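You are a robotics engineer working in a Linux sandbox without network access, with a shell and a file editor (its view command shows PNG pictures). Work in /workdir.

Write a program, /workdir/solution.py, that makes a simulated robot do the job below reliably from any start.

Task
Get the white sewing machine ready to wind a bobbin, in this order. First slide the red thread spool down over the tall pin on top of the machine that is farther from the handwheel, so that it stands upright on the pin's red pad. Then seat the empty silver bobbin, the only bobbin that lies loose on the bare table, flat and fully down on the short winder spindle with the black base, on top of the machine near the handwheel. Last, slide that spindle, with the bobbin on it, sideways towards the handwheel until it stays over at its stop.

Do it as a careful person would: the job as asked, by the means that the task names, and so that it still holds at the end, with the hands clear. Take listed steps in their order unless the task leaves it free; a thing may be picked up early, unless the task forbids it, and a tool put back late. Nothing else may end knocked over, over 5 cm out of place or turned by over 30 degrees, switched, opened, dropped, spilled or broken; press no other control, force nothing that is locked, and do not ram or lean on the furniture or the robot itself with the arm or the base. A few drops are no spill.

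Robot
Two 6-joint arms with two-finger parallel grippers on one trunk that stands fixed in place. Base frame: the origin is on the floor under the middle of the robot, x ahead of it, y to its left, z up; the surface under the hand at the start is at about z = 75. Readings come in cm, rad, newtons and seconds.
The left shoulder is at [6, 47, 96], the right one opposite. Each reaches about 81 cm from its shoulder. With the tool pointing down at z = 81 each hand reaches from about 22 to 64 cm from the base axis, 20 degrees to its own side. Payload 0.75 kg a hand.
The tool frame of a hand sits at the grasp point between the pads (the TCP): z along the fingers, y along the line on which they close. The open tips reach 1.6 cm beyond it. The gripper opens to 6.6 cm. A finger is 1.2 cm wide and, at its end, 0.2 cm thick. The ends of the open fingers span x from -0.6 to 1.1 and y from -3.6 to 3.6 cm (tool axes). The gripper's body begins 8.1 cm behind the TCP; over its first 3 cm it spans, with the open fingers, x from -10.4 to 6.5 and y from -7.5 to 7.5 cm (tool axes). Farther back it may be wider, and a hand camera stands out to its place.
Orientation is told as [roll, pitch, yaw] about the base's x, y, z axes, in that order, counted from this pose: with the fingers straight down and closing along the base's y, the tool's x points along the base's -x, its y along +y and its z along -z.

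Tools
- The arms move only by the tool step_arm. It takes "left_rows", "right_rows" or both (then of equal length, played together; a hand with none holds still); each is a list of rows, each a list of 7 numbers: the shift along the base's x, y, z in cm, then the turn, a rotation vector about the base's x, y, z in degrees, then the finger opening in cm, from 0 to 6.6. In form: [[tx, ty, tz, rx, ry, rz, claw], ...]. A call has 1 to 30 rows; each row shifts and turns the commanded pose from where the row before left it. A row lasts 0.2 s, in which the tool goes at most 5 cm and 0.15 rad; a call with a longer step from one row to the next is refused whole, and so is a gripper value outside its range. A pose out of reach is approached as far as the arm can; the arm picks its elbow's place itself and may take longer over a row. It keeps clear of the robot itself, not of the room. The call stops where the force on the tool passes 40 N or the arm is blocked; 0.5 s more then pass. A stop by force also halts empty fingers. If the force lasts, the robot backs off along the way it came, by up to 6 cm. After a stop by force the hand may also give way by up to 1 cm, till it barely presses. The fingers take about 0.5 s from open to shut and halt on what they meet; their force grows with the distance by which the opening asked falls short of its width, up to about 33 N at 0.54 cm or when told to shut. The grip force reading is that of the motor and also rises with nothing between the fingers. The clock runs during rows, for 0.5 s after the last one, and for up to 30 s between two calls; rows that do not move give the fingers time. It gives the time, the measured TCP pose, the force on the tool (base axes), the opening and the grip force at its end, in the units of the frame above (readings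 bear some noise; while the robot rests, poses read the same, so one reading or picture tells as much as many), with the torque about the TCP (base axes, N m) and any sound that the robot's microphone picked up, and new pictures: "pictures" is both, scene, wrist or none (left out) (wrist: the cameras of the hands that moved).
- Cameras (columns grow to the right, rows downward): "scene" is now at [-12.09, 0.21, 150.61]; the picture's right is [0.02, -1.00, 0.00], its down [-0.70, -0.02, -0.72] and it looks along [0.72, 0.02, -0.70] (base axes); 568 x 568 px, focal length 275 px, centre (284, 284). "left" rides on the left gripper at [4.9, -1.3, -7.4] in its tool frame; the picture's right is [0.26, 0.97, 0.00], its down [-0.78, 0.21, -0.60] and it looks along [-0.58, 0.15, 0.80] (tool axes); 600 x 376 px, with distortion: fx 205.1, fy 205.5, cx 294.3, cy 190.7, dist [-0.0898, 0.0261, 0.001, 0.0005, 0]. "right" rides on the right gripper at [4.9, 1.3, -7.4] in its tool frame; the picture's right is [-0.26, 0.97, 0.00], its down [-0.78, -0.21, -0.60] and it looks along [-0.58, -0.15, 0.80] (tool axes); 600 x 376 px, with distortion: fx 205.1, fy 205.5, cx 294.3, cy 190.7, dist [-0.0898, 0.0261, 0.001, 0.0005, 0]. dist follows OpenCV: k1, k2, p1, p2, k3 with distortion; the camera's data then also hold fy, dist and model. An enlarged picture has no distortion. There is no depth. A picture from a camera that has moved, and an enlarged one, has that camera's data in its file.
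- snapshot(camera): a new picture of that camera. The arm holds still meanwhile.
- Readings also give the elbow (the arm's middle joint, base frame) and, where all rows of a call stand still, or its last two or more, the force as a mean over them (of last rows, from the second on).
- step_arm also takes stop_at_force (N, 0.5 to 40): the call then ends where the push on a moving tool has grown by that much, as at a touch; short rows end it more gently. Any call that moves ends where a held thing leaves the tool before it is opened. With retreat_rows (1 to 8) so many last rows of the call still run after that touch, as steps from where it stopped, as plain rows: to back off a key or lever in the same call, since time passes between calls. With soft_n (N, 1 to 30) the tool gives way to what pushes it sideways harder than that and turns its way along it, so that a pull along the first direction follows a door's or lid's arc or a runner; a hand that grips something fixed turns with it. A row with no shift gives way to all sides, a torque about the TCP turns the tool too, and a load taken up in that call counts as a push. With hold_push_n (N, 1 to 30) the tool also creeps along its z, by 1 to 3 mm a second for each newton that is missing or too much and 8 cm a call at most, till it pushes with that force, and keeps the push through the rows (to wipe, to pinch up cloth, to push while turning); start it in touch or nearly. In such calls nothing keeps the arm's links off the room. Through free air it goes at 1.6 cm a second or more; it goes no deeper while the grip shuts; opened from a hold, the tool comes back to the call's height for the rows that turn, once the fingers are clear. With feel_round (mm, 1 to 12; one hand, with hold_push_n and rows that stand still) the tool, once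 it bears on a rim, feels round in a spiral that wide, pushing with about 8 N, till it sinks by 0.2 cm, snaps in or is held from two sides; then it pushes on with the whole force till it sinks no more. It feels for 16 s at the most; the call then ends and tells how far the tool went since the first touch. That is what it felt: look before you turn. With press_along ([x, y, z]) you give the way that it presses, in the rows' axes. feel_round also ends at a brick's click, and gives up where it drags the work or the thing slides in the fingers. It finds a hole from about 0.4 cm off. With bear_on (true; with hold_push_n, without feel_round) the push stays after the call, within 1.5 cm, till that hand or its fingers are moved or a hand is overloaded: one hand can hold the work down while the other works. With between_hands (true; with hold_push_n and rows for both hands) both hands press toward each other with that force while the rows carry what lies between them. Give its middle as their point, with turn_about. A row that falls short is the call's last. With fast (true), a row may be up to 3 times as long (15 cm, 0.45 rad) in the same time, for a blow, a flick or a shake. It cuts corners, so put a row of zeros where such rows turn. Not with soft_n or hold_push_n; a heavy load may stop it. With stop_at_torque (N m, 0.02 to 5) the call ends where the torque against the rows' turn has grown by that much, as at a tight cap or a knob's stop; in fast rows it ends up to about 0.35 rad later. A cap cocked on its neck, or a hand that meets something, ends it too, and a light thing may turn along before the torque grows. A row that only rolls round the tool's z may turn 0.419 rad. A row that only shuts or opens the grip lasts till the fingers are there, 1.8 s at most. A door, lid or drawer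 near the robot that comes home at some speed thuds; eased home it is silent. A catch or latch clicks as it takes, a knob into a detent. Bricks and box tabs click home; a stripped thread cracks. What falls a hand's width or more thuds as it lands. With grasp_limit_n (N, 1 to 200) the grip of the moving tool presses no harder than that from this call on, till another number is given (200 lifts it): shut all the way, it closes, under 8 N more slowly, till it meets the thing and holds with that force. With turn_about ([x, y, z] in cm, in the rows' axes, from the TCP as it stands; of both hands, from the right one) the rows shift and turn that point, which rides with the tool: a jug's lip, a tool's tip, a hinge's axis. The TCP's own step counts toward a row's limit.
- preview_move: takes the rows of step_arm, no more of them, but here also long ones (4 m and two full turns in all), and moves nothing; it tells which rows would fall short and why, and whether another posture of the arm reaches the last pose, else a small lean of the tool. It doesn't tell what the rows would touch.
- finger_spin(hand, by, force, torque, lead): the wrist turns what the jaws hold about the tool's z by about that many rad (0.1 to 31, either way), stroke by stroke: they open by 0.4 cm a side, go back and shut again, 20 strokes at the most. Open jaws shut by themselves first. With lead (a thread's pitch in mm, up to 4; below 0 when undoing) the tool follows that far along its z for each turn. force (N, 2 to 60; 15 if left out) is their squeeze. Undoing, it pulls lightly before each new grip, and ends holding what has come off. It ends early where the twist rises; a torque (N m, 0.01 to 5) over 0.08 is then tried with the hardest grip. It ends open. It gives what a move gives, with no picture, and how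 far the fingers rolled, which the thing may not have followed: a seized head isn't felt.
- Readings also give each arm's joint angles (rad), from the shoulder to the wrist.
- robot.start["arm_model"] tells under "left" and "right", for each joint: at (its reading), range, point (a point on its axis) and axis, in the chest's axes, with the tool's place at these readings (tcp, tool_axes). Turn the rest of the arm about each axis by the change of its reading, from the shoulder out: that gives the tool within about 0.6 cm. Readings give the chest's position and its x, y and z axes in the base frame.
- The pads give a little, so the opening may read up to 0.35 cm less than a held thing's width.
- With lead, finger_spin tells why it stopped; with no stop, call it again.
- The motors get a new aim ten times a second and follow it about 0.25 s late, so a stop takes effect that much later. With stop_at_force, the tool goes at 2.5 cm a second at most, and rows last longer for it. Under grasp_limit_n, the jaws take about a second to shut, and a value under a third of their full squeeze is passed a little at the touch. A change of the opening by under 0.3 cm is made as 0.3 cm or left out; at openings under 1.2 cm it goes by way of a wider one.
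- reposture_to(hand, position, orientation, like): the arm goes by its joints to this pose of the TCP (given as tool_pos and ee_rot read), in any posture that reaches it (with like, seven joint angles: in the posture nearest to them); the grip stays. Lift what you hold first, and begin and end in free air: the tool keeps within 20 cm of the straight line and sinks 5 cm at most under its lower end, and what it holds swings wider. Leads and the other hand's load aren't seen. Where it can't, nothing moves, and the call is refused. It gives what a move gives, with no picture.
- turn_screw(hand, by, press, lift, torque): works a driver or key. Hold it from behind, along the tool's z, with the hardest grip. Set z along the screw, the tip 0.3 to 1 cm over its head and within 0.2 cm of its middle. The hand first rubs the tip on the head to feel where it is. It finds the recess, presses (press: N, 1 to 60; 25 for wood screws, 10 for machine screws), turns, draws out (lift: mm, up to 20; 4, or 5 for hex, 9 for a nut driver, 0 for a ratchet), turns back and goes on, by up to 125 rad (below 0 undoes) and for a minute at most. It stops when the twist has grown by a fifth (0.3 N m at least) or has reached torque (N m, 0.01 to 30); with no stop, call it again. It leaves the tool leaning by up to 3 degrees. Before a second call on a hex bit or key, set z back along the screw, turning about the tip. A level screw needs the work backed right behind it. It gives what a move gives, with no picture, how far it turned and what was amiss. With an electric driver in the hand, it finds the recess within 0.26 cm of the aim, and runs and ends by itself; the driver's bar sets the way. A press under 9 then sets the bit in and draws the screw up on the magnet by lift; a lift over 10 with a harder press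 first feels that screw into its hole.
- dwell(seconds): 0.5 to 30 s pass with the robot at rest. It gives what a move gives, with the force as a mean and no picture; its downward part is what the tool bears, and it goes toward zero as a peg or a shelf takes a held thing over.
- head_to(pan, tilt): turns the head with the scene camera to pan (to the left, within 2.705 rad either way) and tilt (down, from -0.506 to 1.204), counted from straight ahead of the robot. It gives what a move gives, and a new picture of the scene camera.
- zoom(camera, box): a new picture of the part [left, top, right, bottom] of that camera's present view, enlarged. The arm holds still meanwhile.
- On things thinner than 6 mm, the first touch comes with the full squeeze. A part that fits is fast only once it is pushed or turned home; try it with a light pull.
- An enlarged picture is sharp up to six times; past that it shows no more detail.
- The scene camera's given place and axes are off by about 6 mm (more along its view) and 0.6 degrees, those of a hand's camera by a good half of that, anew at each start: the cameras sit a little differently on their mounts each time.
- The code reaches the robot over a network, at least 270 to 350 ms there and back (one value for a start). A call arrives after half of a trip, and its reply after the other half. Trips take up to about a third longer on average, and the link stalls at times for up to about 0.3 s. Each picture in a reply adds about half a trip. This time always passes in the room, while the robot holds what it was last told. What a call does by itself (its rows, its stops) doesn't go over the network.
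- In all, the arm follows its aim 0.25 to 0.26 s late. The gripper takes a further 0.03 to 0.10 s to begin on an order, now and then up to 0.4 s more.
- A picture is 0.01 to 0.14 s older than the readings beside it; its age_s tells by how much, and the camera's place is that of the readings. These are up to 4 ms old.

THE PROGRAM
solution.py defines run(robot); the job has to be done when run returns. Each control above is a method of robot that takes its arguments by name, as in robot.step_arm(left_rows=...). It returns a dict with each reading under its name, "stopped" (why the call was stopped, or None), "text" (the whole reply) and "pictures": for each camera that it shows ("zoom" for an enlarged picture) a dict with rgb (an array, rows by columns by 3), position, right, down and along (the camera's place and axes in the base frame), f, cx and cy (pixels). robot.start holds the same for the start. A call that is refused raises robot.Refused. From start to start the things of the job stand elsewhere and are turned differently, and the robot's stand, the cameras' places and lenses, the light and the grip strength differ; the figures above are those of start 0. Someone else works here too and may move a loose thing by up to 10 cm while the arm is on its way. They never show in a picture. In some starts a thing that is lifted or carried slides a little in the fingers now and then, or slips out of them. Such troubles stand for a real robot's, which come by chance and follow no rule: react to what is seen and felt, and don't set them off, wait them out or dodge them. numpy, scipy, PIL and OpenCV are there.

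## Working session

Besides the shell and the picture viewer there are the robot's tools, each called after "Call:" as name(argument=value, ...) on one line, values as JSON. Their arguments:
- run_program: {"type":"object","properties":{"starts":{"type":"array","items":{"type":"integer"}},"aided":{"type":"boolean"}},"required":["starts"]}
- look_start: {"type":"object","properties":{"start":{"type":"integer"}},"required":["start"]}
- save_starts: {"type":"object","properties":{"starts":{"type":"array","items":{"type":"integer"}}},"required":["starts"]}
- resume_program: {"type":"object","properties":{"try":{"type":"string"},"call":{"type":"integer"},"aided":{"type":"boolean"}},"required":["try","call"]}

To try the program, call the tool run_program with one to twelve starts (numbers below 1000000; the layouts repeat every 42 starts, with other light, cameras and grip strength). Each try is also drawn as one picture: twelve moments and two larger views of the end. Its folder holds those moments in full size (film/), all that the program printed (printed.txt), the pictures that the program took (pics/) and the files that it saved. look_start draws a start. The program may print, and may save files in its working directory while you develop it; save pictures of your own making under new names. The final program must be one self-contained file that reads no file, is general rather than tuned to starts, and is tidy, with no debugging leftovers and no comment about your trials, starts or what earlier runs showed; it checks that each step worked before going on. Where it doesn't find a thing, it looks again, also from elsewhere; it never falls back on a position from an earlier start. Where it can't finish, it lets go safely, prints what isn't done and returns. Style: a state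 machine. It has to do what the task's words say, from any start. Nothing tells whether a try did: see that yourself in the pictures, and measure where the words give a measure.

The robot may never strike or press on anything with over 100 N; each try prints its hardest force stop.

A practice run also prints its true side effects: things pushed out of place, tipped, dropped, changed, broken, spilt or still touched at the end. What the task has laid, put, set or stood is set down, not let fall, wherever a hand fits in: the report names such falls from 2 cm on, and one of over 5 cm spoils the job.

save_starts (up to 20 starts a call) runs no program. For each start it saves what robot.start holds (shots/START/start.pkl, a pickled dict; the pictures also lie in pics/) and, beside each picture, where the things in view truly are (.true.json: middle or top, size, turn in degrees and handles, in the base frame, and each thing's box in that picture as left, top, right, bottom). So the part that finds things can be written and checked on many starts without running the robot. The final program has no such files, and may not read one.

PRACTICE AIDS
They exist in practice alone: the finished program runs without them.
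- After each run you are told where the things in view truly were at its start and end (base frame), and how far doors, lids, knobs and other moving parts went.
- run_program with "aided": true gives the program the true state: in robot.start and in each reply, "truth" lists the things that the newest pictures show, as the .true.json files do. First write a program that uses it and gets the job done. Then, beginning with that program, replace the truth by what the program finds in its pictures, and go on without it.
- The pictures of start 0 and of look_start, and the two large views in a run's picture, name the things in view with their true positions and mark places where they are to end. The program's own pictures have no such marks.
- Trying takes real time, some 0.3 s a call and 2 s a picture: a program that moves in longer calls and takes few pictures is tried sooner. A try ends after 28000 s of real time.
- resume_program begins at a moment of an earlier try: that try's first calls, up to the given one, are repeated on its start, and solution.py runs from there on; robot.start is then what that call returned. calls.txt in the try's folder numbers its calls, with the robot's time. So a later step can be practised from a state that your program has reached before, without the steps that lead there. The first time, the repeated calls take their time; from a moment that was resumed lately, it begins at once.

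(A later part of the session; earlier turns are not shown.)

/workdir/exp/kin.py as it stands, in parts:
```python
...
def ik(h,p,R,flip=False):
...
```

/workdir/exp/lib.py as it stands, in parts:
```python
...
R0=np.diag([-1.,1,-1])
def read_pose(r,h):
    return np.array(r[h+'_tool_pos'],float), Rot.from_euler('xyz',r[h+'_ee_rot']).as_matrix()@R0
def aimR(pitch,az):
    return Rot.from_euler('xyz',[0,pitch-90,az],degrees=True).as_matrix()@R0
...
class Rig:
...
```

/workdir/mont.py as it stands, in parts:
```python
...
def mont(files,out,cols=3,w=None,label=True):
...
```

```bash
cd /workdir && ls -la . exp src && cat exp/lib.py exp/kin.py
```

```text
.:
total 60
drwxr-xr-x  9 agent agent 4096 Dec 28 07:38 .
drwxr-xr-x 22 root  root  4096 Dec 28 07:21 ..
drwxr-xr-x  2 agent agent 4096 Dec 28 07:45 exp
-rw-r--r--  1 agent agent  860 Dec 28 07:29 mont.py
drwxr-xr-x  2 agent agent 4096 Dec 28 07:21 pics
-rw-r--r--  1 agent agent 1030 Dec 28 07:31 reach.py
drwxr-xr-x 14 agent agent 4096 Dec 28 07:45 runs
drwxr-xr-x 48 agent agent 4096 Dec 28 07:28 shots
-rw-r--r--  1 agent agent 5157 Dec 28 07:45 solution.py
drwxr-xr-x  2 agent agent 4096 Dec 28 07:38 src
drwxr-xr-x  3 agent agent 4096 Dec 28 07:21 start0
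-rw-r--r--  1 agent agent  876 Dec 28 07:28 tools_list.py
drwxr-xr-x  2 agent agent 4096 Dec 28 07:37 view

exp:
total 40
drwxr-xr-x 2 agent agent 4096 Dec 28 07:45 .
drwxr-xr-x 9 agent agent 4096 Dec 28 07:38 ..
-rw-r--r-- 1 agent agent 1154 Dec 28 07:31 e1.py
-rw-r--r-- 1 agent agent 1737 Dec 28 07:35 e2.py
-rw-r--r-- 1 agent agent 1280 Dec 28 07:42 e3.py
-rw-r--r-- 1 agent agent 1167 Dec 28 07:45 e4.py
-rw-r--r-- 1 agent agent 1164 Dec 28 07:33 kin.py
-rw-r--r-- 1 agent agent 2826 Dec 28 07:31 lib.py
-rw-r--r-- 1 agent agent 4221 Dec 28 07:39 vis.py

src:
total 8
drwxr-xr-x 2 agent agent 4096 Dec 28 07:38 .
drwxr-xr-x 9 agent agent 4096 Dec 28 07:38 ..
import numpy as np, pickle, time
from scipy.spatial.transform import Rotation as Rot
R0=np.diag([-1.,1,-1])
def read_pose(r,h):
    return np.array(r[h+'_tool_pos'],float), Rot.from_euler('xyz',r[h+'_ee_rot']).as_matrix()@R0
def aimR(pitch,az):
    return Rot.from_euler('xyz',[0,pitch-90,az],degrees=True).as_matrix()@R0
def proj(c,p):
    d=np.array(p)-c['position']
    z=d@c['along']
    return np.array([c['cx']+c['f']*(d@c['right'])/z, c['cy']+c['f']*(d@c['down'])/z])
def projd(c,p):
    d=np.array(p)-c['position']
    z=d@c['along']; x=d@c['right']/z; y=d@c['down']/z
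    if 'dist' in c:
        k=c['dist']; r2=x*x+y*y; g=1+k[0]*r2+k[1]*r2*r2
        x,y=x*g,y*g
    return np.array([c['cx']+c['f']*x,c['cy']+c['f']*y])
class Rig:
    def __init__(s,robot):
        s.robot=robot; s.r=robot.start
        s.cmd={h:read_pose(s.r,h) for h in('left','right')}
        s.claw={'left':6.6,'right':6.6}
        s.cams=dict(robot.start['pictures'])
        s.log=[]
    def rec(s,tag,r):
        s.log.append((tag,{k:v for k,v in r.items() if k!='text'},{h:(p.copy(),R.copy()) for h,(p,R) in s.cmd.items()}))
        for k,v in r.get('pictures',{}).items():
            if k!='zoom': s.cams[k]=v
    def go(s,h,p=None,R=None,claw=None,step=3,tail=0,quiet=False,**kw):
        p0,Ra=s.cmd[h]
        p=p0 if p is None else np.array(p,float); R=Ra if R is None else R
        if claw is not None: s.claw[h]=claw
        rv=Rot.from_matrix(R@Ra.T).as_rotvec()
        n=int(max(1,np.ceil(np.linalg.norm(p-p0)/step),np.ceil(np.linalg.norm(rv)/0.12)))
        rows=[[*((p-p0)/n).tolist(),*np.degrees(rv/n).tolist(),s.claw[h]]]*n+[[0]*6+[s.claw[h]]]*tail
        s.cmd[h]=(p,R)
        for k in range(0,len(rows),30):
            r=s.robot.step_arm(**{h+'_rows':rows[k:k+30]},**kw)
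        s.r=r; s.rec('go '+h,r)
        q,Rq=read_pose(r,h)
        if not quiet: print(f"{r['time_s']:.1f} {h} cmd",np.round(p,2),'err',np.round(q-p,2),np.round(Rot.from_matrix(Rq@R.T).as_rotvec(degrees=True),1),'F',r[h+'_force'],'gap',r[h+'_finger_gap'],r[h+'_gripper_force'],r['stopped'] or '')
        return r
    def by(s,h,d,**kw):
        return s.go(h,s.cmd[h][0]+np.array(d),**kw)
    def zoom(s,cam,box):
        r=s.robot.zoom(camera=cam,box=[float(b) for b in box]); s.rec('zoom '+cam,r); return r['pictures']['zoom']
    def snap(s,cam):
        r=s.robot.snapshot(camera=cam); s.rec('snap '+cam,r); return r['pictures'][cam]
    def zoom_at(s,cam,p,half):
        u,v=projd(s.cams[cam],p); H,W=s.cams[cam]['rgb'].shape[:2]
        hh=half*H/W
        u=np.clip(u,half,W-half); v=np.clip(v,hh,H-hh)
        return s.zoom(cam,[u-half,v-hh,u+half,v+hh])
    def save(s): pickle.dump(s.log,open('log.pkl','wb'))
def truth(r):
    T={}
    for t in r['truth']: T.setdefault(t['name'],np.array(t.get('centre',t.get('top'))))
    return T
def rotm(a,t):
    return Rot.from_rotvec(np.array(a,float)*t).as_matrix()
def fk(h,q,P=(30.0,6.0,30.0,20.0,0.0)):
    sg=1 if h=='right' else -1
    sh=np.array([6,-47.*sg,96])
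    Ra=rotm([0,0,sg],q[0])@rotm([0,1,0],q[1])
    el=sh+Ra@np.array([P[1],0,P[0]])
    Rb=Ra@rotm([0,1,0],q[2]-np.pi/2)
    wr=el+Rb@np.array([P[2],0,0])
    Rc=Rb@rotm([sg,0,0],q[3])@rotm([0,1,0],q[4])@rotm([sg,0,0],q[5])
    Rt=Rc@np.array([[0,0,1],[0,1,0],[-1,0,0.]])
    return wr+Rt@np.array([P[4],0,P[3]]),Rt
def ik(h,p,R,flip=False):
    sg=1 if h=='right' else -1
    w=p-20*R[:,2]-np.array([6,-47.*sg,96])
    yaw=np.arctan2(w[1],w[0]); r=np.hypot(w[0],w[1]); d=np.hypot(r,w[2])
    A=np.hypot(30,6); B=30.; off=np.arctan2(6,30)
    if d>A+B: return None
    up=np.arctan2(w[2],r)+np.arccos((A*A+d*d-B*B)/(2*A*d))
    inner=np.arccos((A*A+B*B-d*d)/(2*A*B))
    q1=np.pi/2-up-off; fore=up-(np.pi-inner)
    q2=-fore-q1+np.pi/2
    Rb=rotm([0,0,1],yaw)@rotm([0,1,0],-fore)
    M=Rb.T@R@np.array([[0,0,1],[0,1,0],[-1,0,0.]]).T
    a,b,c=Rot.from_matrix(M).as_euler('XYX')
    if flip: a,b,c=a-np.pi*np.sign(a),-b,c-np.pi*np.sign(c)
    return np.array([sg*yaw,q1,q2,sg*a,b,sg*c])
```

```bash
cd /workdir && cat exp/vis.py && cat mont.py && cat exp/e4.py
```

```text
import cv2
from scipy.ndimage import gaussian_filter1d
def unit(v): return v/np.linalg.norm(v,axis=-1,keepdims=True)
def frame(p=(0,0,0),R=np.eye(3)):
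    T=np.eye(4); T[:3,:3]=R; T[:3,3]=p; return T
def inv(T): return frame(-T[:3,:3].T@T[:3,3],T[:3,:3].T)
def apply(T,P): return np.asarray(P,float)@T[:3,:3].T+T[:3,3]
def rot(v): return Rot.from_rotvec(v).as_matrix()
class View:
    def __init__(s,pic):
        s.rgb=pic['rgb']; s.img=s.rgb.astype(np.float32)
        U,_,V=np.linalg.svd(np.column_stack([pic['right'],pic['down'],pic['along']]))
        s.T=frame(pic['position'],U@V)
        s.f=np.array([pic['f'],pic.get('fy',pic['f'])]); s.c=np.array([pic['cx'],pic['cy']])-0.5
        s.dist=np.array(pic.get('dist',np.zeros(5)))
        s.size=np.array(s.rgb.shape[1::-1])
    @property
    def eye(s): return s.T[:3,3]
    def project(s,P):
        Q=apply(inv(s.T),P); z=np.maximum(Q[...,2],1e-3); x=Q[...,0]/z; y=Q[...,1]/z
        k1,k2,p1,p2,_=s.dist; r2=x*x+y*y; g=1+k1*r2+k2*r2*r2
        return np.stack([x*g+2*p1*x*y+p2*(r2+2*x*x),y*g+p1*(r2+2*y*y)+2*p2*x*y],-1)*s.f+s.c
    def ray(s,uv):
        K=np.array([[s.f[0],0,s.c[0]],[0,s.f[1],s.c[1]],[0,0,1]])
        xy=cv2.undistortPoints(np.asarray(uv,float).reshape(-1,1,2),K,s.dist).reshape(np.shape(uv))
        return unit(np.concatenate([xy,np.ones_like(xy[...,:1])],-1))@s.T[:3,:3].T
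    def inside(s,uv,m=0): return np.all((uv>=m)&(uv<=s.size-1-m),-1)
    def sample(s,uv):
        m=uv.astype(np.float32).reshape(len(uv),-1,2)
        return cv2.remap(s.img,m,None,cv2.INTER_LINEAR,borderMode=cv2.BORDER_REPLICATE).reshape(uv.shape[:-1]+(3,))
def contour(feat,eye,n):
    kind,x,y=feat[:3]
    if kind=='ring':
        z,r=feat[3:5]; a=(np.arange(n)+.5)*2*np.pi/n
        out=np.column_stack([np.cos(a),np.sin(a),0*a])
        return np.array([x,y,z])+r*out,np.column_stack([-out[:,1],out[:,0],0*a]),out
    z0,r0,z1,r1=feat[3:7]; t=(np.arange(n//2)+.5)/(n//2)
    d=eye[:2]-[x,y]; D=np.hypot(*d); re=r0+(r1-r0)*(eye[2]-z0)/(z1-z0)
    h=np.arccos(np.clip(re/D,-1,1)); P=[];Tn=[];O=[]
    for a in np.arctan2(d[1],d[0])+np.array([h,-h]):
        o=np.array([np.cos(a),np.sin(a),0]); A=np.array([x,y,z0])+r0*o; B=np.array([x,y,z1])+r1*o
        P.append(A+t[:,None]*(B-A)); Tn.append(np.tile(unit(B-A),(len(t),1))); O.append(np.tile(o,(len(t),1)))
    return np.vstack(P),np.vstack(Tn),np.vstack(O)
def hidden(P,eye,solids,m=-0.02):
    d=P-eye; hid=np.zeros(len(P),bool); a=d[:,0]**2+d[:,1]**2+1e-12; dz=np.where(abs(d[:,2])<1e-9,1e-9,d[:,2])
    for x,y,z0,z1,r in solids:
        e=eye[:2]-[x,y]; b=d[:,:2]@e; disc=b*b-a*(e@e-(r+m)**2); sq=np.sqrt(np.maximum(disc,0))
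        ta,tb=(z0-m-eye[2])/dz,(z1+m-eye[2])/dz
        lo=np.maximum.reduce([(-b-sq)/a,np.minimum(ta,tb),0*a]); hi=np.minimum.reduce([(-b+sq)/a,np.maximum(ta,tb),0*a+1])
        hid|=(disc>0)&(lo<hi)
    return hid
def edges(v,uv,nrm,L,sig=1.0):
    s=np.arange(-L-3,L+4); tan=nrm[:,::-1]*[1,-1]
    pts=uv[:,None,None]+s[None,:,None,None]*nrm[:,None,None]+np.arange(-2,3)[None,None,:,None]*tan[:,None,None]
    return gaussian_filter1d(v.sample(pts).mean(2),sig,axis=1,order=1)[:,2:-2]
def peaks(g,sigma,floor=2.):
    L=(g.shape[1]-1)//2; a,b,c=g[:,:-2],g[:,1:-1],g[:,2:]
    pos=np.arange(-L+1,L)+np.clip(0.5*(a-c)/np.minimum(a-2*b+c,-1e-6),-.5,.5)
    w=np.where((b>=a)&(b>c)&(b>0),b*b/(b*b+floor**2)*np.abs(b)**0.3,0)*np.exp(-0.5*(pos/sigma)**2)
    k=w.argmax(1); i=np.arange(len(g))
    return pos[i,k],np.where(w[i,k]>0,b[i,k]**2/(b[i,k]**2+floor**2),0)
def outline(part,eye,n):
    """part=(x,y,z0,r0,z1,r1,which): s sides, t/b silhouette of top/bottom rim, T/B crease"""
    x,y,z0,r0,z1,r1,which=part[:7]; out=[]
    if 's' in which:
        P,Tn,O=contour(('side',x,y,z0,r0,z1,r1),eye,n); out.append((P,Tn,O,np.ones(len(P),bool)))
    for key,z,r,up in (('t',z1,r1,1),('b',z0,r0,-1)):
        if key in which.lower():
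            P,Tn,O=contour(('ring',x,y,z,r),eye,n)
            wall=((eye-P)*(O+[0,0,(r0-r1)/(z1-z0)])).sum(1)>0; cap=(eye[2]-z)*up>0
            ok=np.zeros(n,bool)
            if key in which: ok|=wall!=cap
            if key.upper() in which: ok|=wall&cap
            out.append((P,Tn,O,ok))
    return [np.concatenate(a) for a in zip(*out)]
import cv2,numpy as np,sys
def mont(files,out,cols=3,w=None,label=True):
    ims=[cv2.imread(f) if isinstance(f,str) else f for f in files]
    if w: ims=[cv2.resize(i,(w,int(i.shape[0]*w/i.shape[1])),interpolation=cv2.INTER_AREA if w<i.shape[1] else cv2.INTER_CUBIC) for i in ims]
    if label:
        for f,i in zip(files,ims):
            if isinstance(f,str): cv2.putText(i,'/'.join(f.split('/')[-3::2])[:-4],(4,14),0,0.45,(0,255,255),1)
    W=max(i.shape[1] for i in ims)
    rows=[]
    for k in range(0,len(ims),cols):
        r=ims[k:k+cols]; H=max(i.shape[0] for i in r)
        row=np.zeros((H,W*cols,3),np.uint8)
        for j,i in enumerate(r): row[:i.shape[0],j*W:j*W+i.shape[1]]=i
        rows.append(row)
    cv2.imwrite(out,np.vstack(rows))
if __name__=='__main__':
    mont(sys.argv[4:],sys.argv[1],int(sys.argv[2]),int(sys.argv[3]) or None)
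def run(robot):
    g=Rig(robot)
    if abs(robot.start['head pan, tilt'][0]-0.024)<1e-3 and robot.start['pictures']['scene']['f']<280:
        h='left'; p0,Ra=g.cmd[h]
        def test(x,y,pitch,az,claw=4.4):
            R=aimR(pitch,az); rv=Rot.from_matrix(R@Ra.T).as_rotvec(degrees=True)
            rows=[[x-p0[0],y-p0[1],-10,*rv.tolist(),claw],[0,0,90-(p0[2]-10),0,0,0,claw]]+[[0,0,-.5,0,0,0,claw]]*28
            r=robot.preview_move(left_rows=[[float(a) for a in b] for b in rows]); print(x,y,pitch,az,r['text'][:230].replace('left hand would fall short','').replace('(1 is at the shoulder)',''))
        for x in (16,20,22,24,26): test(x,10,90,0)
        for x in (22,24,26): test(x,10,90,-90)
        for x in (26,28,30,32): test(x,10,35,-90)
        for x in (26,28,30): test(x,22,55,-45)
        for y in (66,70,74): test(10,y,90,90)
        for p,a in ((60,-90),(60,-120),(110,0),(90,-170),(35,-130),(35,-150)): test(21,20,p,a)
    for claw in (6.6,4.4,2.2):
        R=aimR(60,0)
        g.go('left',R=R,claw=claw,tail=3,quiet=True); g.go('right',R=R,claw=claw,tail=3,quiet=True)
        for h in('left','right'): g.zoom(h,[150,100,450,288])
    g.save()
```

View /workdir/start0/pics/000_scene.png

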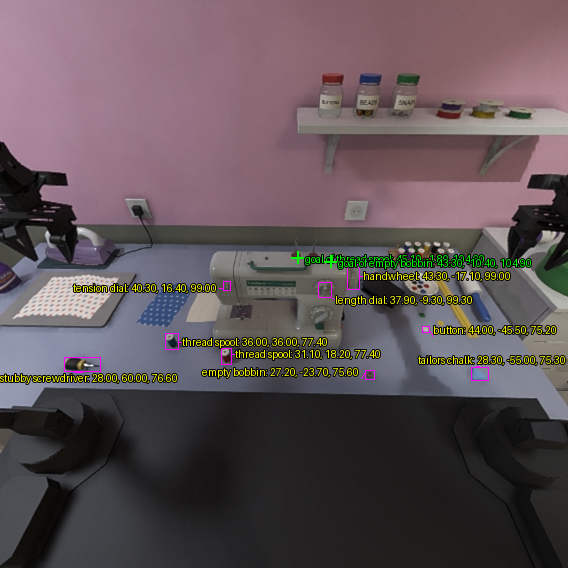

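```bash
cd /workdir && ls runs runs/007_start0 runs/007_start0/pics | head -100; cat shots/0/pics/000_scene.true.json | head -c 5000; python3 - <<'E'
import pickle
L=pickle.load(open('runs/007_start0/log.pkl','rb'))
for i,(t,r,c) in enumerate(L):
    print(i,t,[ (k,round(v['f'])) for k,v in r.get('pictures',{}).items()], r.get('left_tool_pos') if 'left' in t else r.get('right_tool_pos'))
E
```

```text
runs:
002_start1
005_start0
006_start0
007_start0
008_start0
009_start0
010_start0
010_start1
010_start2
010_start3
010_start4
010_start5

runs/007_start0:
calls.txt
film
film.png
log.pkl
pics
printed.txt
solution.py

runs/007_start0/pics:
000_left.json
000_left.png
000_right.json
000_right.png
000_scene.json
000_scene.png
004_zoom.json
004_zoom.png
005_zoom.json
005_zoom.png
007_zoom.json
007_zoom.png
008_zoom.json
008_zoom.png
012_zoom.json
012_zoom.png
013_zoom.json
013_zoom.png
014_left.json
014_left.png
016_zoom.json
016_zoom.png
017_zoom.json
017_zoom.png
018_left.json
018_left.png
019_zoom.json
019_zoom.png
020_left.json
020_left.png
022_zoom.json
022_zoom.png
023_left.json
023_left.png
024_zoom.json
024_zoom.png
025_zoom.json
025_zoom.png
028_zoom.json
028_zoom.png
029_zoom.json
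029_zoom.png
030_right.json
030_right.png
031_zoom.json
031_zoom.png
032_right.json
032_right.png
034_zoom.json
034_zoom.png
035_zoom.json
035_zoom.png
036_right.json
036_right.png
037_zoom.json
037_zoom.png
038_zoom.json
038_zoom.png
039_right.json
039_right.png
041_zoom.json
041_zoom.png
042_zoom.json
042_zoom.png
044_right.json
044_right.png
046_zoom.json
046_zoom.png
047_right.json
047_right.png
048_zoom.json
048_zoom.png
049_right.json
049_right.png
050_zoom.json
050_zoom.png
{"time_s": 0.0, "things": [{"name": "thread spool", "centre": [31.1, 18.2, 77.4], "size": [2.4, 2.4, 4.8], "yaw": 136.0, "tilt": 0, "foot_top_z": [75.0, 79.8], "box": [221, 348, 231, 364]}, {"name": "left spool pin", "top": [45.1, -1.8, 104.6], "size": [3.2, 3.2], "yaw": -90.0}, {"name": "empty bobbin", "centre": [27.2, -23.7, 75.6], "size": [2.1, 2.0, 1.2], "yaw": 99.0, "tilt": 0, "foot_top_z": [75.0, 76.1], "box": [365, 370, 374, 379]}, {"name": "winder bobbin seat", "top": [43.3, -10.4, 104.9], "size": [2.2, 2.2], "yaw": -90.0}, {"name": "tension dial", "centre": [40.3, 16.4, 99.0], "moves": "turns", "axis": [0.0, 1.0, 0.0], "pivot": [40.3, 16.4, 99.0], "now": 60.0, "shut_open": [0.0, 160.0], "box": [223, 281, 230, 290]}, {"name": "handwheel", "centre": [43.3, -17.1, 99.0], "handles": [[43.3, -17.2, 99.0]], "moves": "turns", "axis": [0.0, -1.0, 0.0], "pivot": [43.3, -17.0, 99.0], "now": -0.0, "shut_open": [0.0, 360.0], "box": [347, 264, 359, 289]}, {"name": "thread spool", "centre": [36.0, 36.0, 77.4], "size": [2.4, 2.4, 4.8], "yaw": -90.0, "tilt": 0, "foot_top_z": [75.0, 79.8], "box": [165, 333, 178, 349]}, {"name": "tailors chalk", "centre": [28.3, -55.0, 75.3], "size": [4.5, 4.1, 0.7], "yaw": -90.0, "tilt": 0, "foot_top_z": [75.0, 75.7], "box": [471, 367, 488, 380]}, {"name": "length dial",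 "centre": [37.9, -9.3, 99.3], "handles": [[37.2, -9.3, 99.3]], "moves": "turns", "axis": [1.0, 0.0, 0.0], "pivot": [38.8, -9.3, 99.3], "now": 110.0, "shut_open": [0.0, 220.0], "box": [318, 282, 331, 297]}, {"name": "stubby screwdriver", "centre": [28.0, 60.0, 76.6], "size": [9.5, 3.6, 3.3], "yaw": -90.0, "tilt": 0, "foot_top_z": [75.0, 78.3], "handles": [[28.0, 62.6, 76.6]], "box": [64, 357, 100, 371]}, {"name": "button", "centre": [44.0, -45.5, 75.2], "size": [2.2, 2.1, 0.4], "yaw": -30.0, "tilt": 0, "foot_top_z": [75.0, 75.4], "box": [422, 326, 429, 332]}, {"name": "lint brush", "centre": [20.0, 60.1, 75.3], "size": [8.8, 0.9, 0.6], "yaw": -90.0, "tilt": 0, "foot_top_z": [75.0, 75.6]}, {"name": "button", "centre": [46.5, -51.5, 75.2], "size": [2.2, 2.1, 0.4], "yaw": -60.0, "tilt": 0, "foot_top_z": [75.0, 75.4]}]}0 go left [] [35.88, 25.29, 127.72]
1 go left [] [36.78, 3.18, 127.44]
2 zoom scene [('zoom', 1301)] None
3 zoom scene [('zoom', 3549)] None
4 go left [] [36.83, 2.95, 127.6]
5 zoom scene [('zoom', 1301)] None
6 zoom scene [('zoom', 3549)] None
7 go left [] [37.08, 2.89, 127.33]
8 zoom scene [('zoom', 1301)] None
9 zoom scene [('zoom', 3549)] None
10 go left [('left', 205)] [37.74, 6.88, 115.12]
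11 zoom left [('zoom', 567)] None
12 zoom left [('zoom', 284)] None
13 go left [('left', 205)] [41.52, 0.27, 111.97]
14 zoom left [('zoom', 380)] None
15 go left [('left', 205)] [44.77, -1.93, 113.35]
16 zoom left [('zoom', 379)] None
17 go left [('left', 205)] [39.44, -0.96, 116.93]
18 zoom left [('zoom', 378)] None
19 zoom left [('zoom', 205)] None
20 go left [] [34.37, 39.12, 116.86]
21 zoom scene [('zoom', 2231)] None
22 zoom scene [('zoom', 1735)] None
23 go right [('right', 205)] [37.53, -16.39, 114.68]
24 zoom right [('zoom', 479)] None
25 go right [('right', 205)] [42.37, -11.59, 109.39]
26 zoom right [('zoom', 968)] None
27 zoom right [('zoom', 381)] None
28 go right [('right', 205)] [41.15, -11.01, 108.46]
29 zoom right [('zoom', 988)] None
30 zoom right [('zoom', 286)] None
31 go right [('right', 205)] [40.26, -10.86, 112.5]
32 zoom right [('zoom', 999)] None
33 zoom right [('zoom', 228)] None
34 go right [] [30.14, -34.92, 114.79]
35 go right [('right', 205)] [25.14, -26.01, 86.19]
36 zoom right [('zoom', 1160)] None
37 go right [('right', 205)] [25.55, -25.59, 83.37]
38 zoom right [('zoom', 1159)] None
39 go right [('right', 205)] [25.45, -25.52, 83.33]
40 zoom right [('zoom', 1157)] None
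41 go left [('left', 205)] [32.2, 22.02, 86.6]
42 zoom left [('zoom', 679)] None
43 go left [('left', 205)] [32.52, 21.27, 83.15]
44 zoom left [('zoom', 550)] None
```

```bash
cd /workdir && python3 - <<'E'
import pickle,cv2
from mont import mont
L=pickle.load(open('runs/007_start0/log.pkl','rb'))
ims=[]
for i in (10,11,14,16,24,26,29,36,38,42,44,21):
    p=list(L[i][1]['pictures'].values())[0]
    im=p['rgb'][:,:,::-1].copy(); 
    if im.shape[0]>400: im=im[100:477]
    cv2.putText(im,str(i),(5,20),0,0.7,(0,255,255),2); ims.append(im)
mont(ims,'view/a.png',3,None)
E
```

```text
(no output)
```

View /workdir/view/a.png

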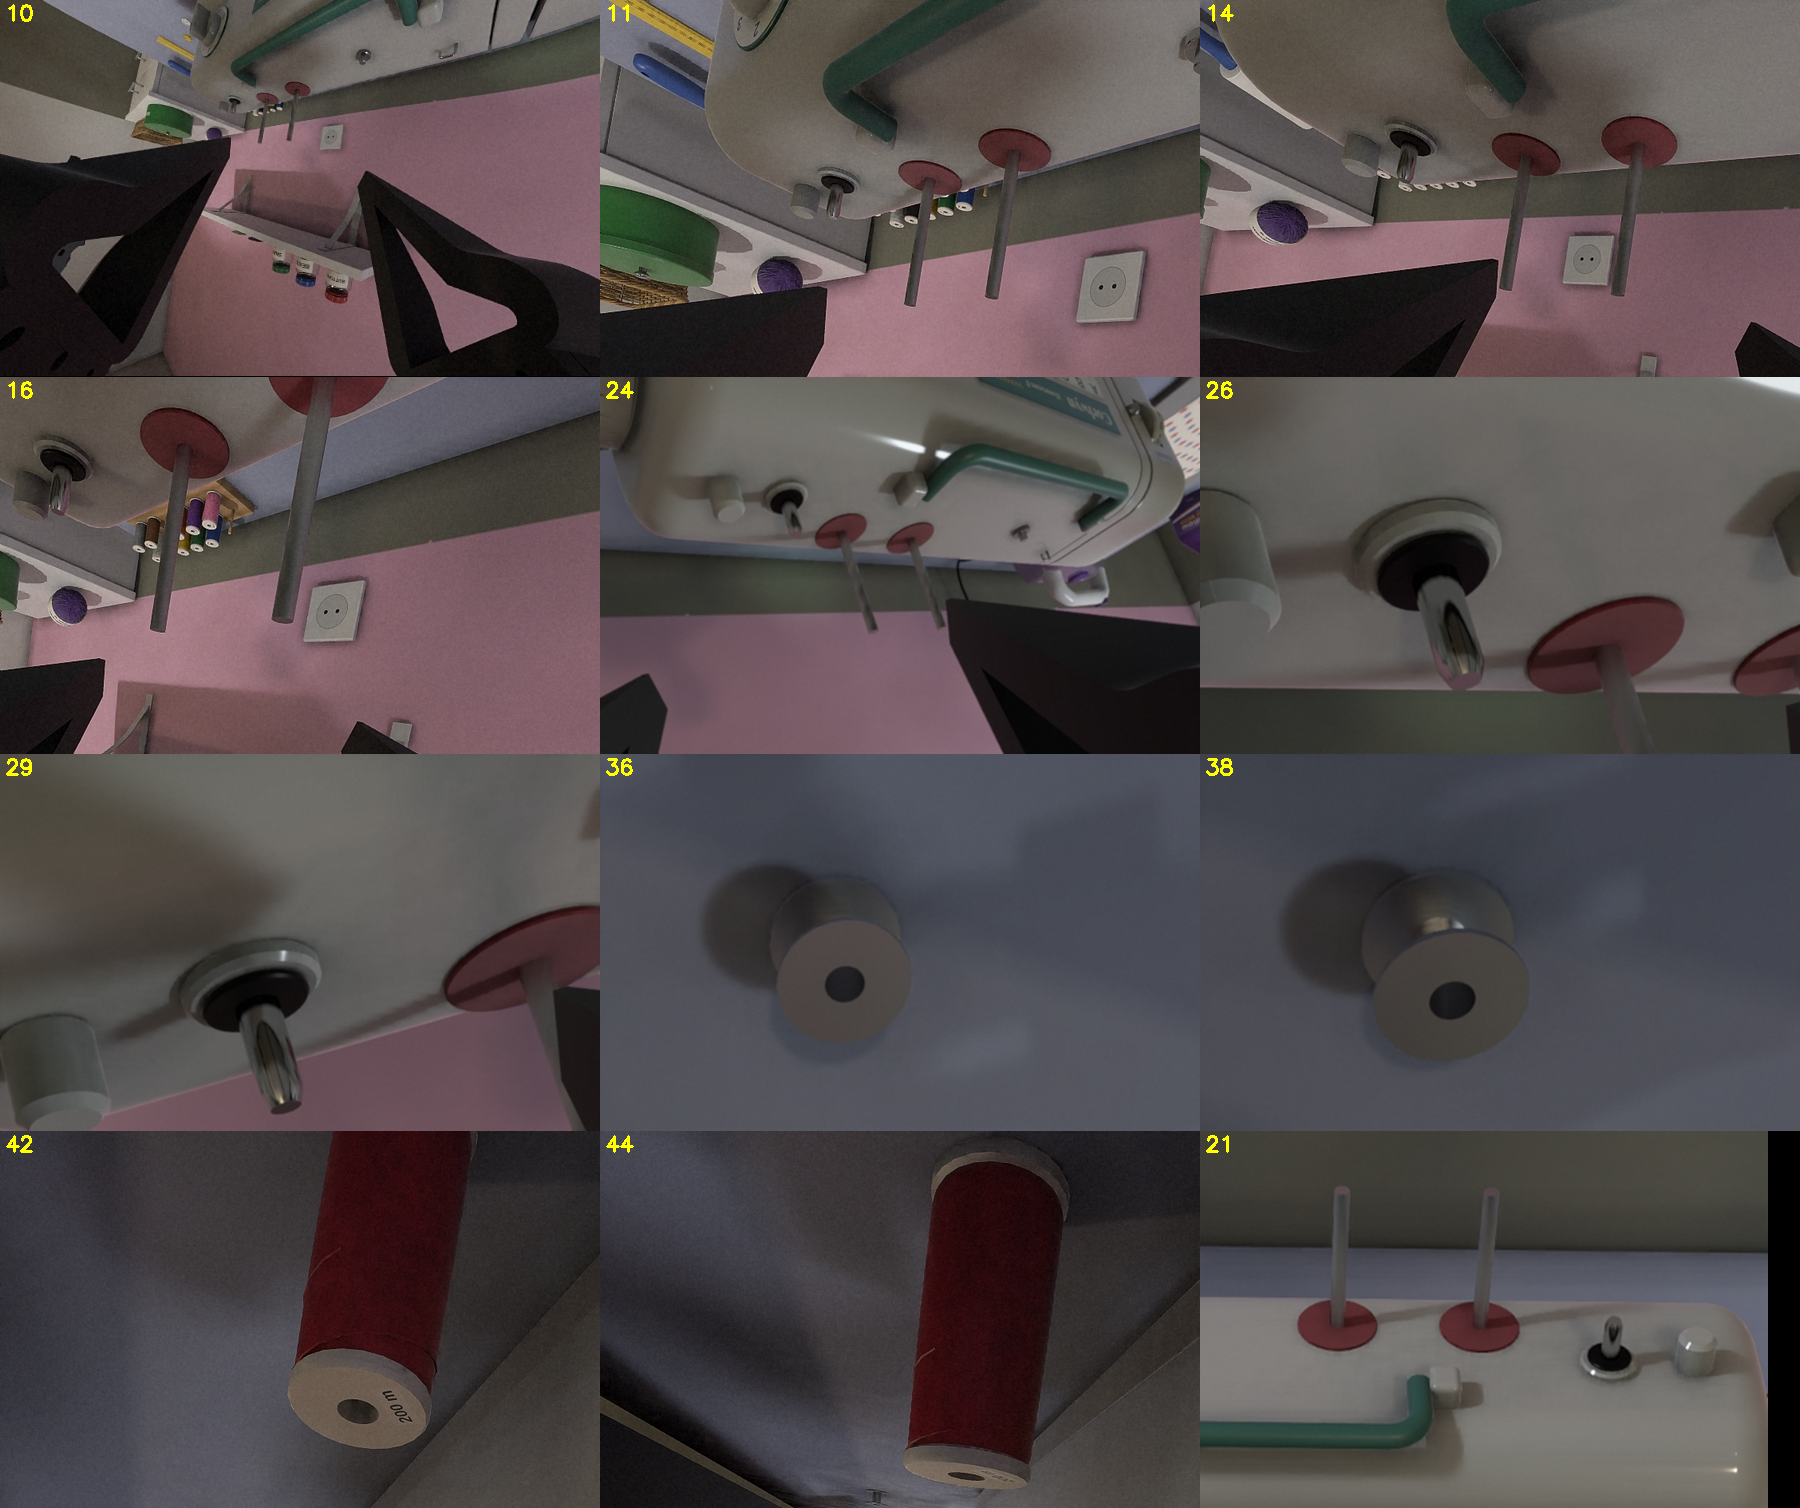

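```bash
cd /workdir && cat > exp/e5.py <<'E'
def run(robot):
    g=Rig(robot); h='left'
    def rp(p,pitch,az,flip=False):
        R=aimR(pitch,az); q=ik(h,np.array(p,float),R,flip)
        e=Rot.from_matrix(R@R0.T).as_euler('xyz')
        like=[float(a) for a in (q[0],q[1],0,*q[2:])]
        t0=g.r['time_s']
        try:
            r=robot.reposture_to(hand=h,position=[float(a) for a in p],orientation=e.tolist(),like=like)
        except robot.Refused as x:
            print('refused',x); return
        g.r=r; pp,RR=read_pose(r,h)
        print(round(r['time_s']-t0,1),'err',np.round(pp-p,2),'dq',np.round(1000*(np.array(r[h+'_joint angles'])-like)),'q',np.round(like,2),r['stopped'])
        r2=robot.dwell(seconds=1); g.r=r2; print('   after',np.round(read_pose(r2,h)[0]-p,2))
        return r
    r=rp([30,40,110],60,0); print(r['text'][:700])
    r=rp([32,25,92],35,-55,True)
    r=rp([32,25,91],35,-55,True)
    r=robot.step_arm(left_rows=[[0,0,0,0,0,0,6.6]]*3); print('still',read_pose(r,h)[0])
    r=rp([33,20,118],35,-55)
    r=rp([42,3,118],35,-55)
    r=rp([42,3,118],35,-25)
    r=rp([30,40,110],60,0)
    r=rp([30,30,95],40,-20,True)
    r=rp([30,30,95],40,-20)
    print([m for m in dir(robot) if not m.startswith('_')])
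E
cat exp/lib.py exp/kin.py exp/e5.py > solution.py
```

```text
(no output)
```

Call:
run_program(starts=[0], aided=true)

```text
start 0: the program ran to its end; ended at 40 s after 19 calls; force stops 0; side effects: none; picture: runs/011_start0/film.png
truly, at the start (base frame, cm): thread spool middle [31.1, 18.2, 77.4], turned 136.0 degrees; left spool pin top [45.1, -1.8, 104.6], turned -90.0 degrees; empty bobbin middle [27.2, -23.7, 75.6], turned 99.0 degrees; winder bobbin seat top [43.3, -10.4, 104.9], turned -90.0 degrees; tension dial middle [40.3, 16.4, 99.0], turned to 60.0 degrees (shut 0.0, open 160.0); handwheel middle [43.3, -17.1, 99.0], turned to -0.0 degrees (shut 0.0, open 360.0); thread spool middle [36.0, 36.0, 77.4], turned -90.0 degrees; tailors chalk middle [28.3, -55.0, 75.3], turned -90.0 degrees; length dial middle [37.9, -9.3, 99.3], turned to 110.0 degrees (shut 0.0, open 220.0); stubby screwdriver middle [28.0, 60.0, 76.6], turned -90.0 degrees; button middle [44.0, -45.5, 75.2], turned -30.0 degrees; lint brush middle [20.0, 60.1, 75.3], turned -90.0 degrees; button middle [46.5, -51.5, 75.2], turned -60.0 degrees
truly, at the end (base frame, cm): thread spool middle [31.1, 18.2, 77.4], turned 136.0 degrees; left spool pin top [45.1, -1.8, 104.6], turned -90.0 degrees; empty bobbin middle [27.2, -23.7, 75.6], turned 99.0 degrees; winder bobbin seat top [43.3, -10.4, 104.9], turned -90.0 degrees; tension dial middle [40.3, 16.4, 99.0], turned to 60.0 degrees (shut 0.0, open 160.0); thread spool middle [36.0, 36.0, 77.4], turned -90.0 degrees; extension table middle [42.0, 14.5, 79.9], turned -90.0 degrees; hemmer foot middle [41.5, 13.9, 83.3], turned -98.0 degrees; feed dogs middle [43.3, 15.0, 82.9], slid to -0.0 (shut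 -0.4, open 0.4); carrying handle middle [39.6, 2.5, 105.0], turned to -0.0 degrees (shut 0.0, open 90.0); calico scrap middle [54.2, 29.1, 75.1], its own corners [[45.5, 34.7, 75.0], [45.9, 24.1, 75.1], [62.5, 24.0, 75.3], [62.0, 34.5, 75.6]], 100% lying open; sewing machine middle [42.0, 3.0, 92.4], turned -90.0 degrees; dotted cotton piece middle [53.6, 44.1, 75.1], its own corners [[44.5, 51.6, 75.1], [43.1, 40.0, 75.0], [62.3, 37.2, 75.0], [63.8, 48.8, 75.1]], 100% lying open; stubby screwdriver middle [28.0, 60.0, 76.6], turned -90.0 degrees; handwheel middle [43.3, -17.1, 99.0], turned to -0.0 degrees (shut 0.0, open 360.0); lint brush middle [20.0, 60.1, 75.3], turned -90.0 degrees
truly, parts that move: tension dial turns from 0 (shut) to 160 (open) degrees: 60 at the start, 60 to 60 on the way, 60 at the end; handwheel turns from 0 (shut) to 360 (open) degrees: -0 at the start, -0 to -0 on the way, -0 at the end; length dial turns from 0 (shut) to 220 (open) degrees: 110 at the start, 110 to 110 on the way, 110 at the end; feed dogs slides from -4 (shut) to 4 (open) mm: -0 at the start, -0 to -0 on the way, -0 at the end; carrying handle turns from 0 (shut) to 90 (open) degrees: -0 at the start, -0 to -0 on the way, -0 at the end; pattern dial turns from 0 (shut) to 280 (open) degrees: 0 at the start, 0 to 0 on the way, 0 at the end; reverse lever slides from 0 (shut) to 11 (open) mm: -0 at the start, -0 to -0 on the way, -0 at the end; power switch turns from -12 (shut) to 12 (open) degrees: -12 at the start, -12 to -12 on the way, -12 at the end
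1.6 err [ 0.16 -0.08 -0.47] dq [-7. 22.  0. -6.  9.  8. -9.] q [ 0.46 -0.67  0.    2.11 -0.24  1.24  0.49] None
   after [ 0.14 -0.08 -0.51]
time_s: 1.6
left_tool_pos: [30.16, 39.92, 109.53]
left_ee_rot: [0.009, -0.498, -0.005]
left_force: [9.5, -2.1, 8.2]
left_wrist_torque: [0.05, 0.37, 0.02]
left_finger_gap: 6.6
left_gripper_force: 0.1
left_joint angles: [0.457, -0.653, 0.0, 2.101, -0.23, 1.25, 0.478]
left_elbow: [-6.11, 52.99, 123.49]
right_tool_pos: [30.04, -47.02, 115.8]
right_ee_rot: [-0.002, 0.007, 0.002]
right_force: [-0.8, 0.0, -0.8]
right_wrist_torque: [-0.01, -0.23, -0.01]
right_finger_gap: 6.6
right_gripper_force: 0.1
right_joint angles: [0.0, -0.335, 0.0, 1.585, -0.002, 1.901, -0.003]
right_elbow: [1.7, -47.0, 126.3]
chest position: [-0.0, 0.01, 96.02]
chest axes: [[1.0, 0.0, 0.0], [0.0, 1.0, 0.0], [0.0, 0.0, 1.0]]
h
2.9 err [0.18 0.08 0.07] dq [-1.  0.  0. -6. -5. 10.  5.] q [ 0.48 -0.21  0.    2.66 -1.1  -0.44  0.77] None
   after [0.07 0.03 0.03]
1.1 err [0.12 0.04 0.08] dq [ -1.  -1.   0.  -7. -14.  11.  17.] q [ 0.48 -0.17  0.    2.67 -1.   -0.47  0.66] None
   after [0.08 0.05 0.03]
still [32.04 25.05 90.99]
3.9 err [ 0.47 -0.16 -1.71] dq [-1. 27.  0. 15. -8. -5.  8.] q [ 0.66 -0.45  0.    1.89  0.35  0.79 -0.43] None
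   after [ 0.41 -0.17 -1.61]
1.8 err [ 0.01  0.22 -0.94] dq [-2.  3.  0. 16. -3.  6.  3.] q [ 0.85  0.17  0.    1.24  0.12  0.78 -0.15] None
   after [ 0.04  0.15 -0.88]
1.9 err [ 0.09  0.   -0.86] dq [-3. 11.  0.  5. 11.  5. -9.] q [ 1.05  0.25  0.    1.12 -0.6   1.    0.74] None
   after [ 0.1  -0.01 -0.85]
2.2 err [ 0.29 -0.26 -0.34] dq [ 5. 19.  0. -2. -2. -6.  5.] q [ 0.46 -0.67  0.    2.11 -0.24  1.24  0.49] None
   after [ 0.22 -0.21 -0.44]
3.4 err [ 0.04 -0.08  0.17] dq [ -3.  -2.   0.  -4.  11.   6. -11.] q [ 0.89 -0.51  0.    2.69  1.93 -0.43 -1.6 ] None
   after [-0.01 -0.04  0.1 ]
4.5 err [-0.1   0.07 -0.17] dq [-3.  2.  0.  3.  5. -6. -7.] q [ 0.89 -0.51  0.    2.69 -1.21  0.43  1.55] None
   after [-0.08  0.07 -0.15]
['Refused', 'start']
```

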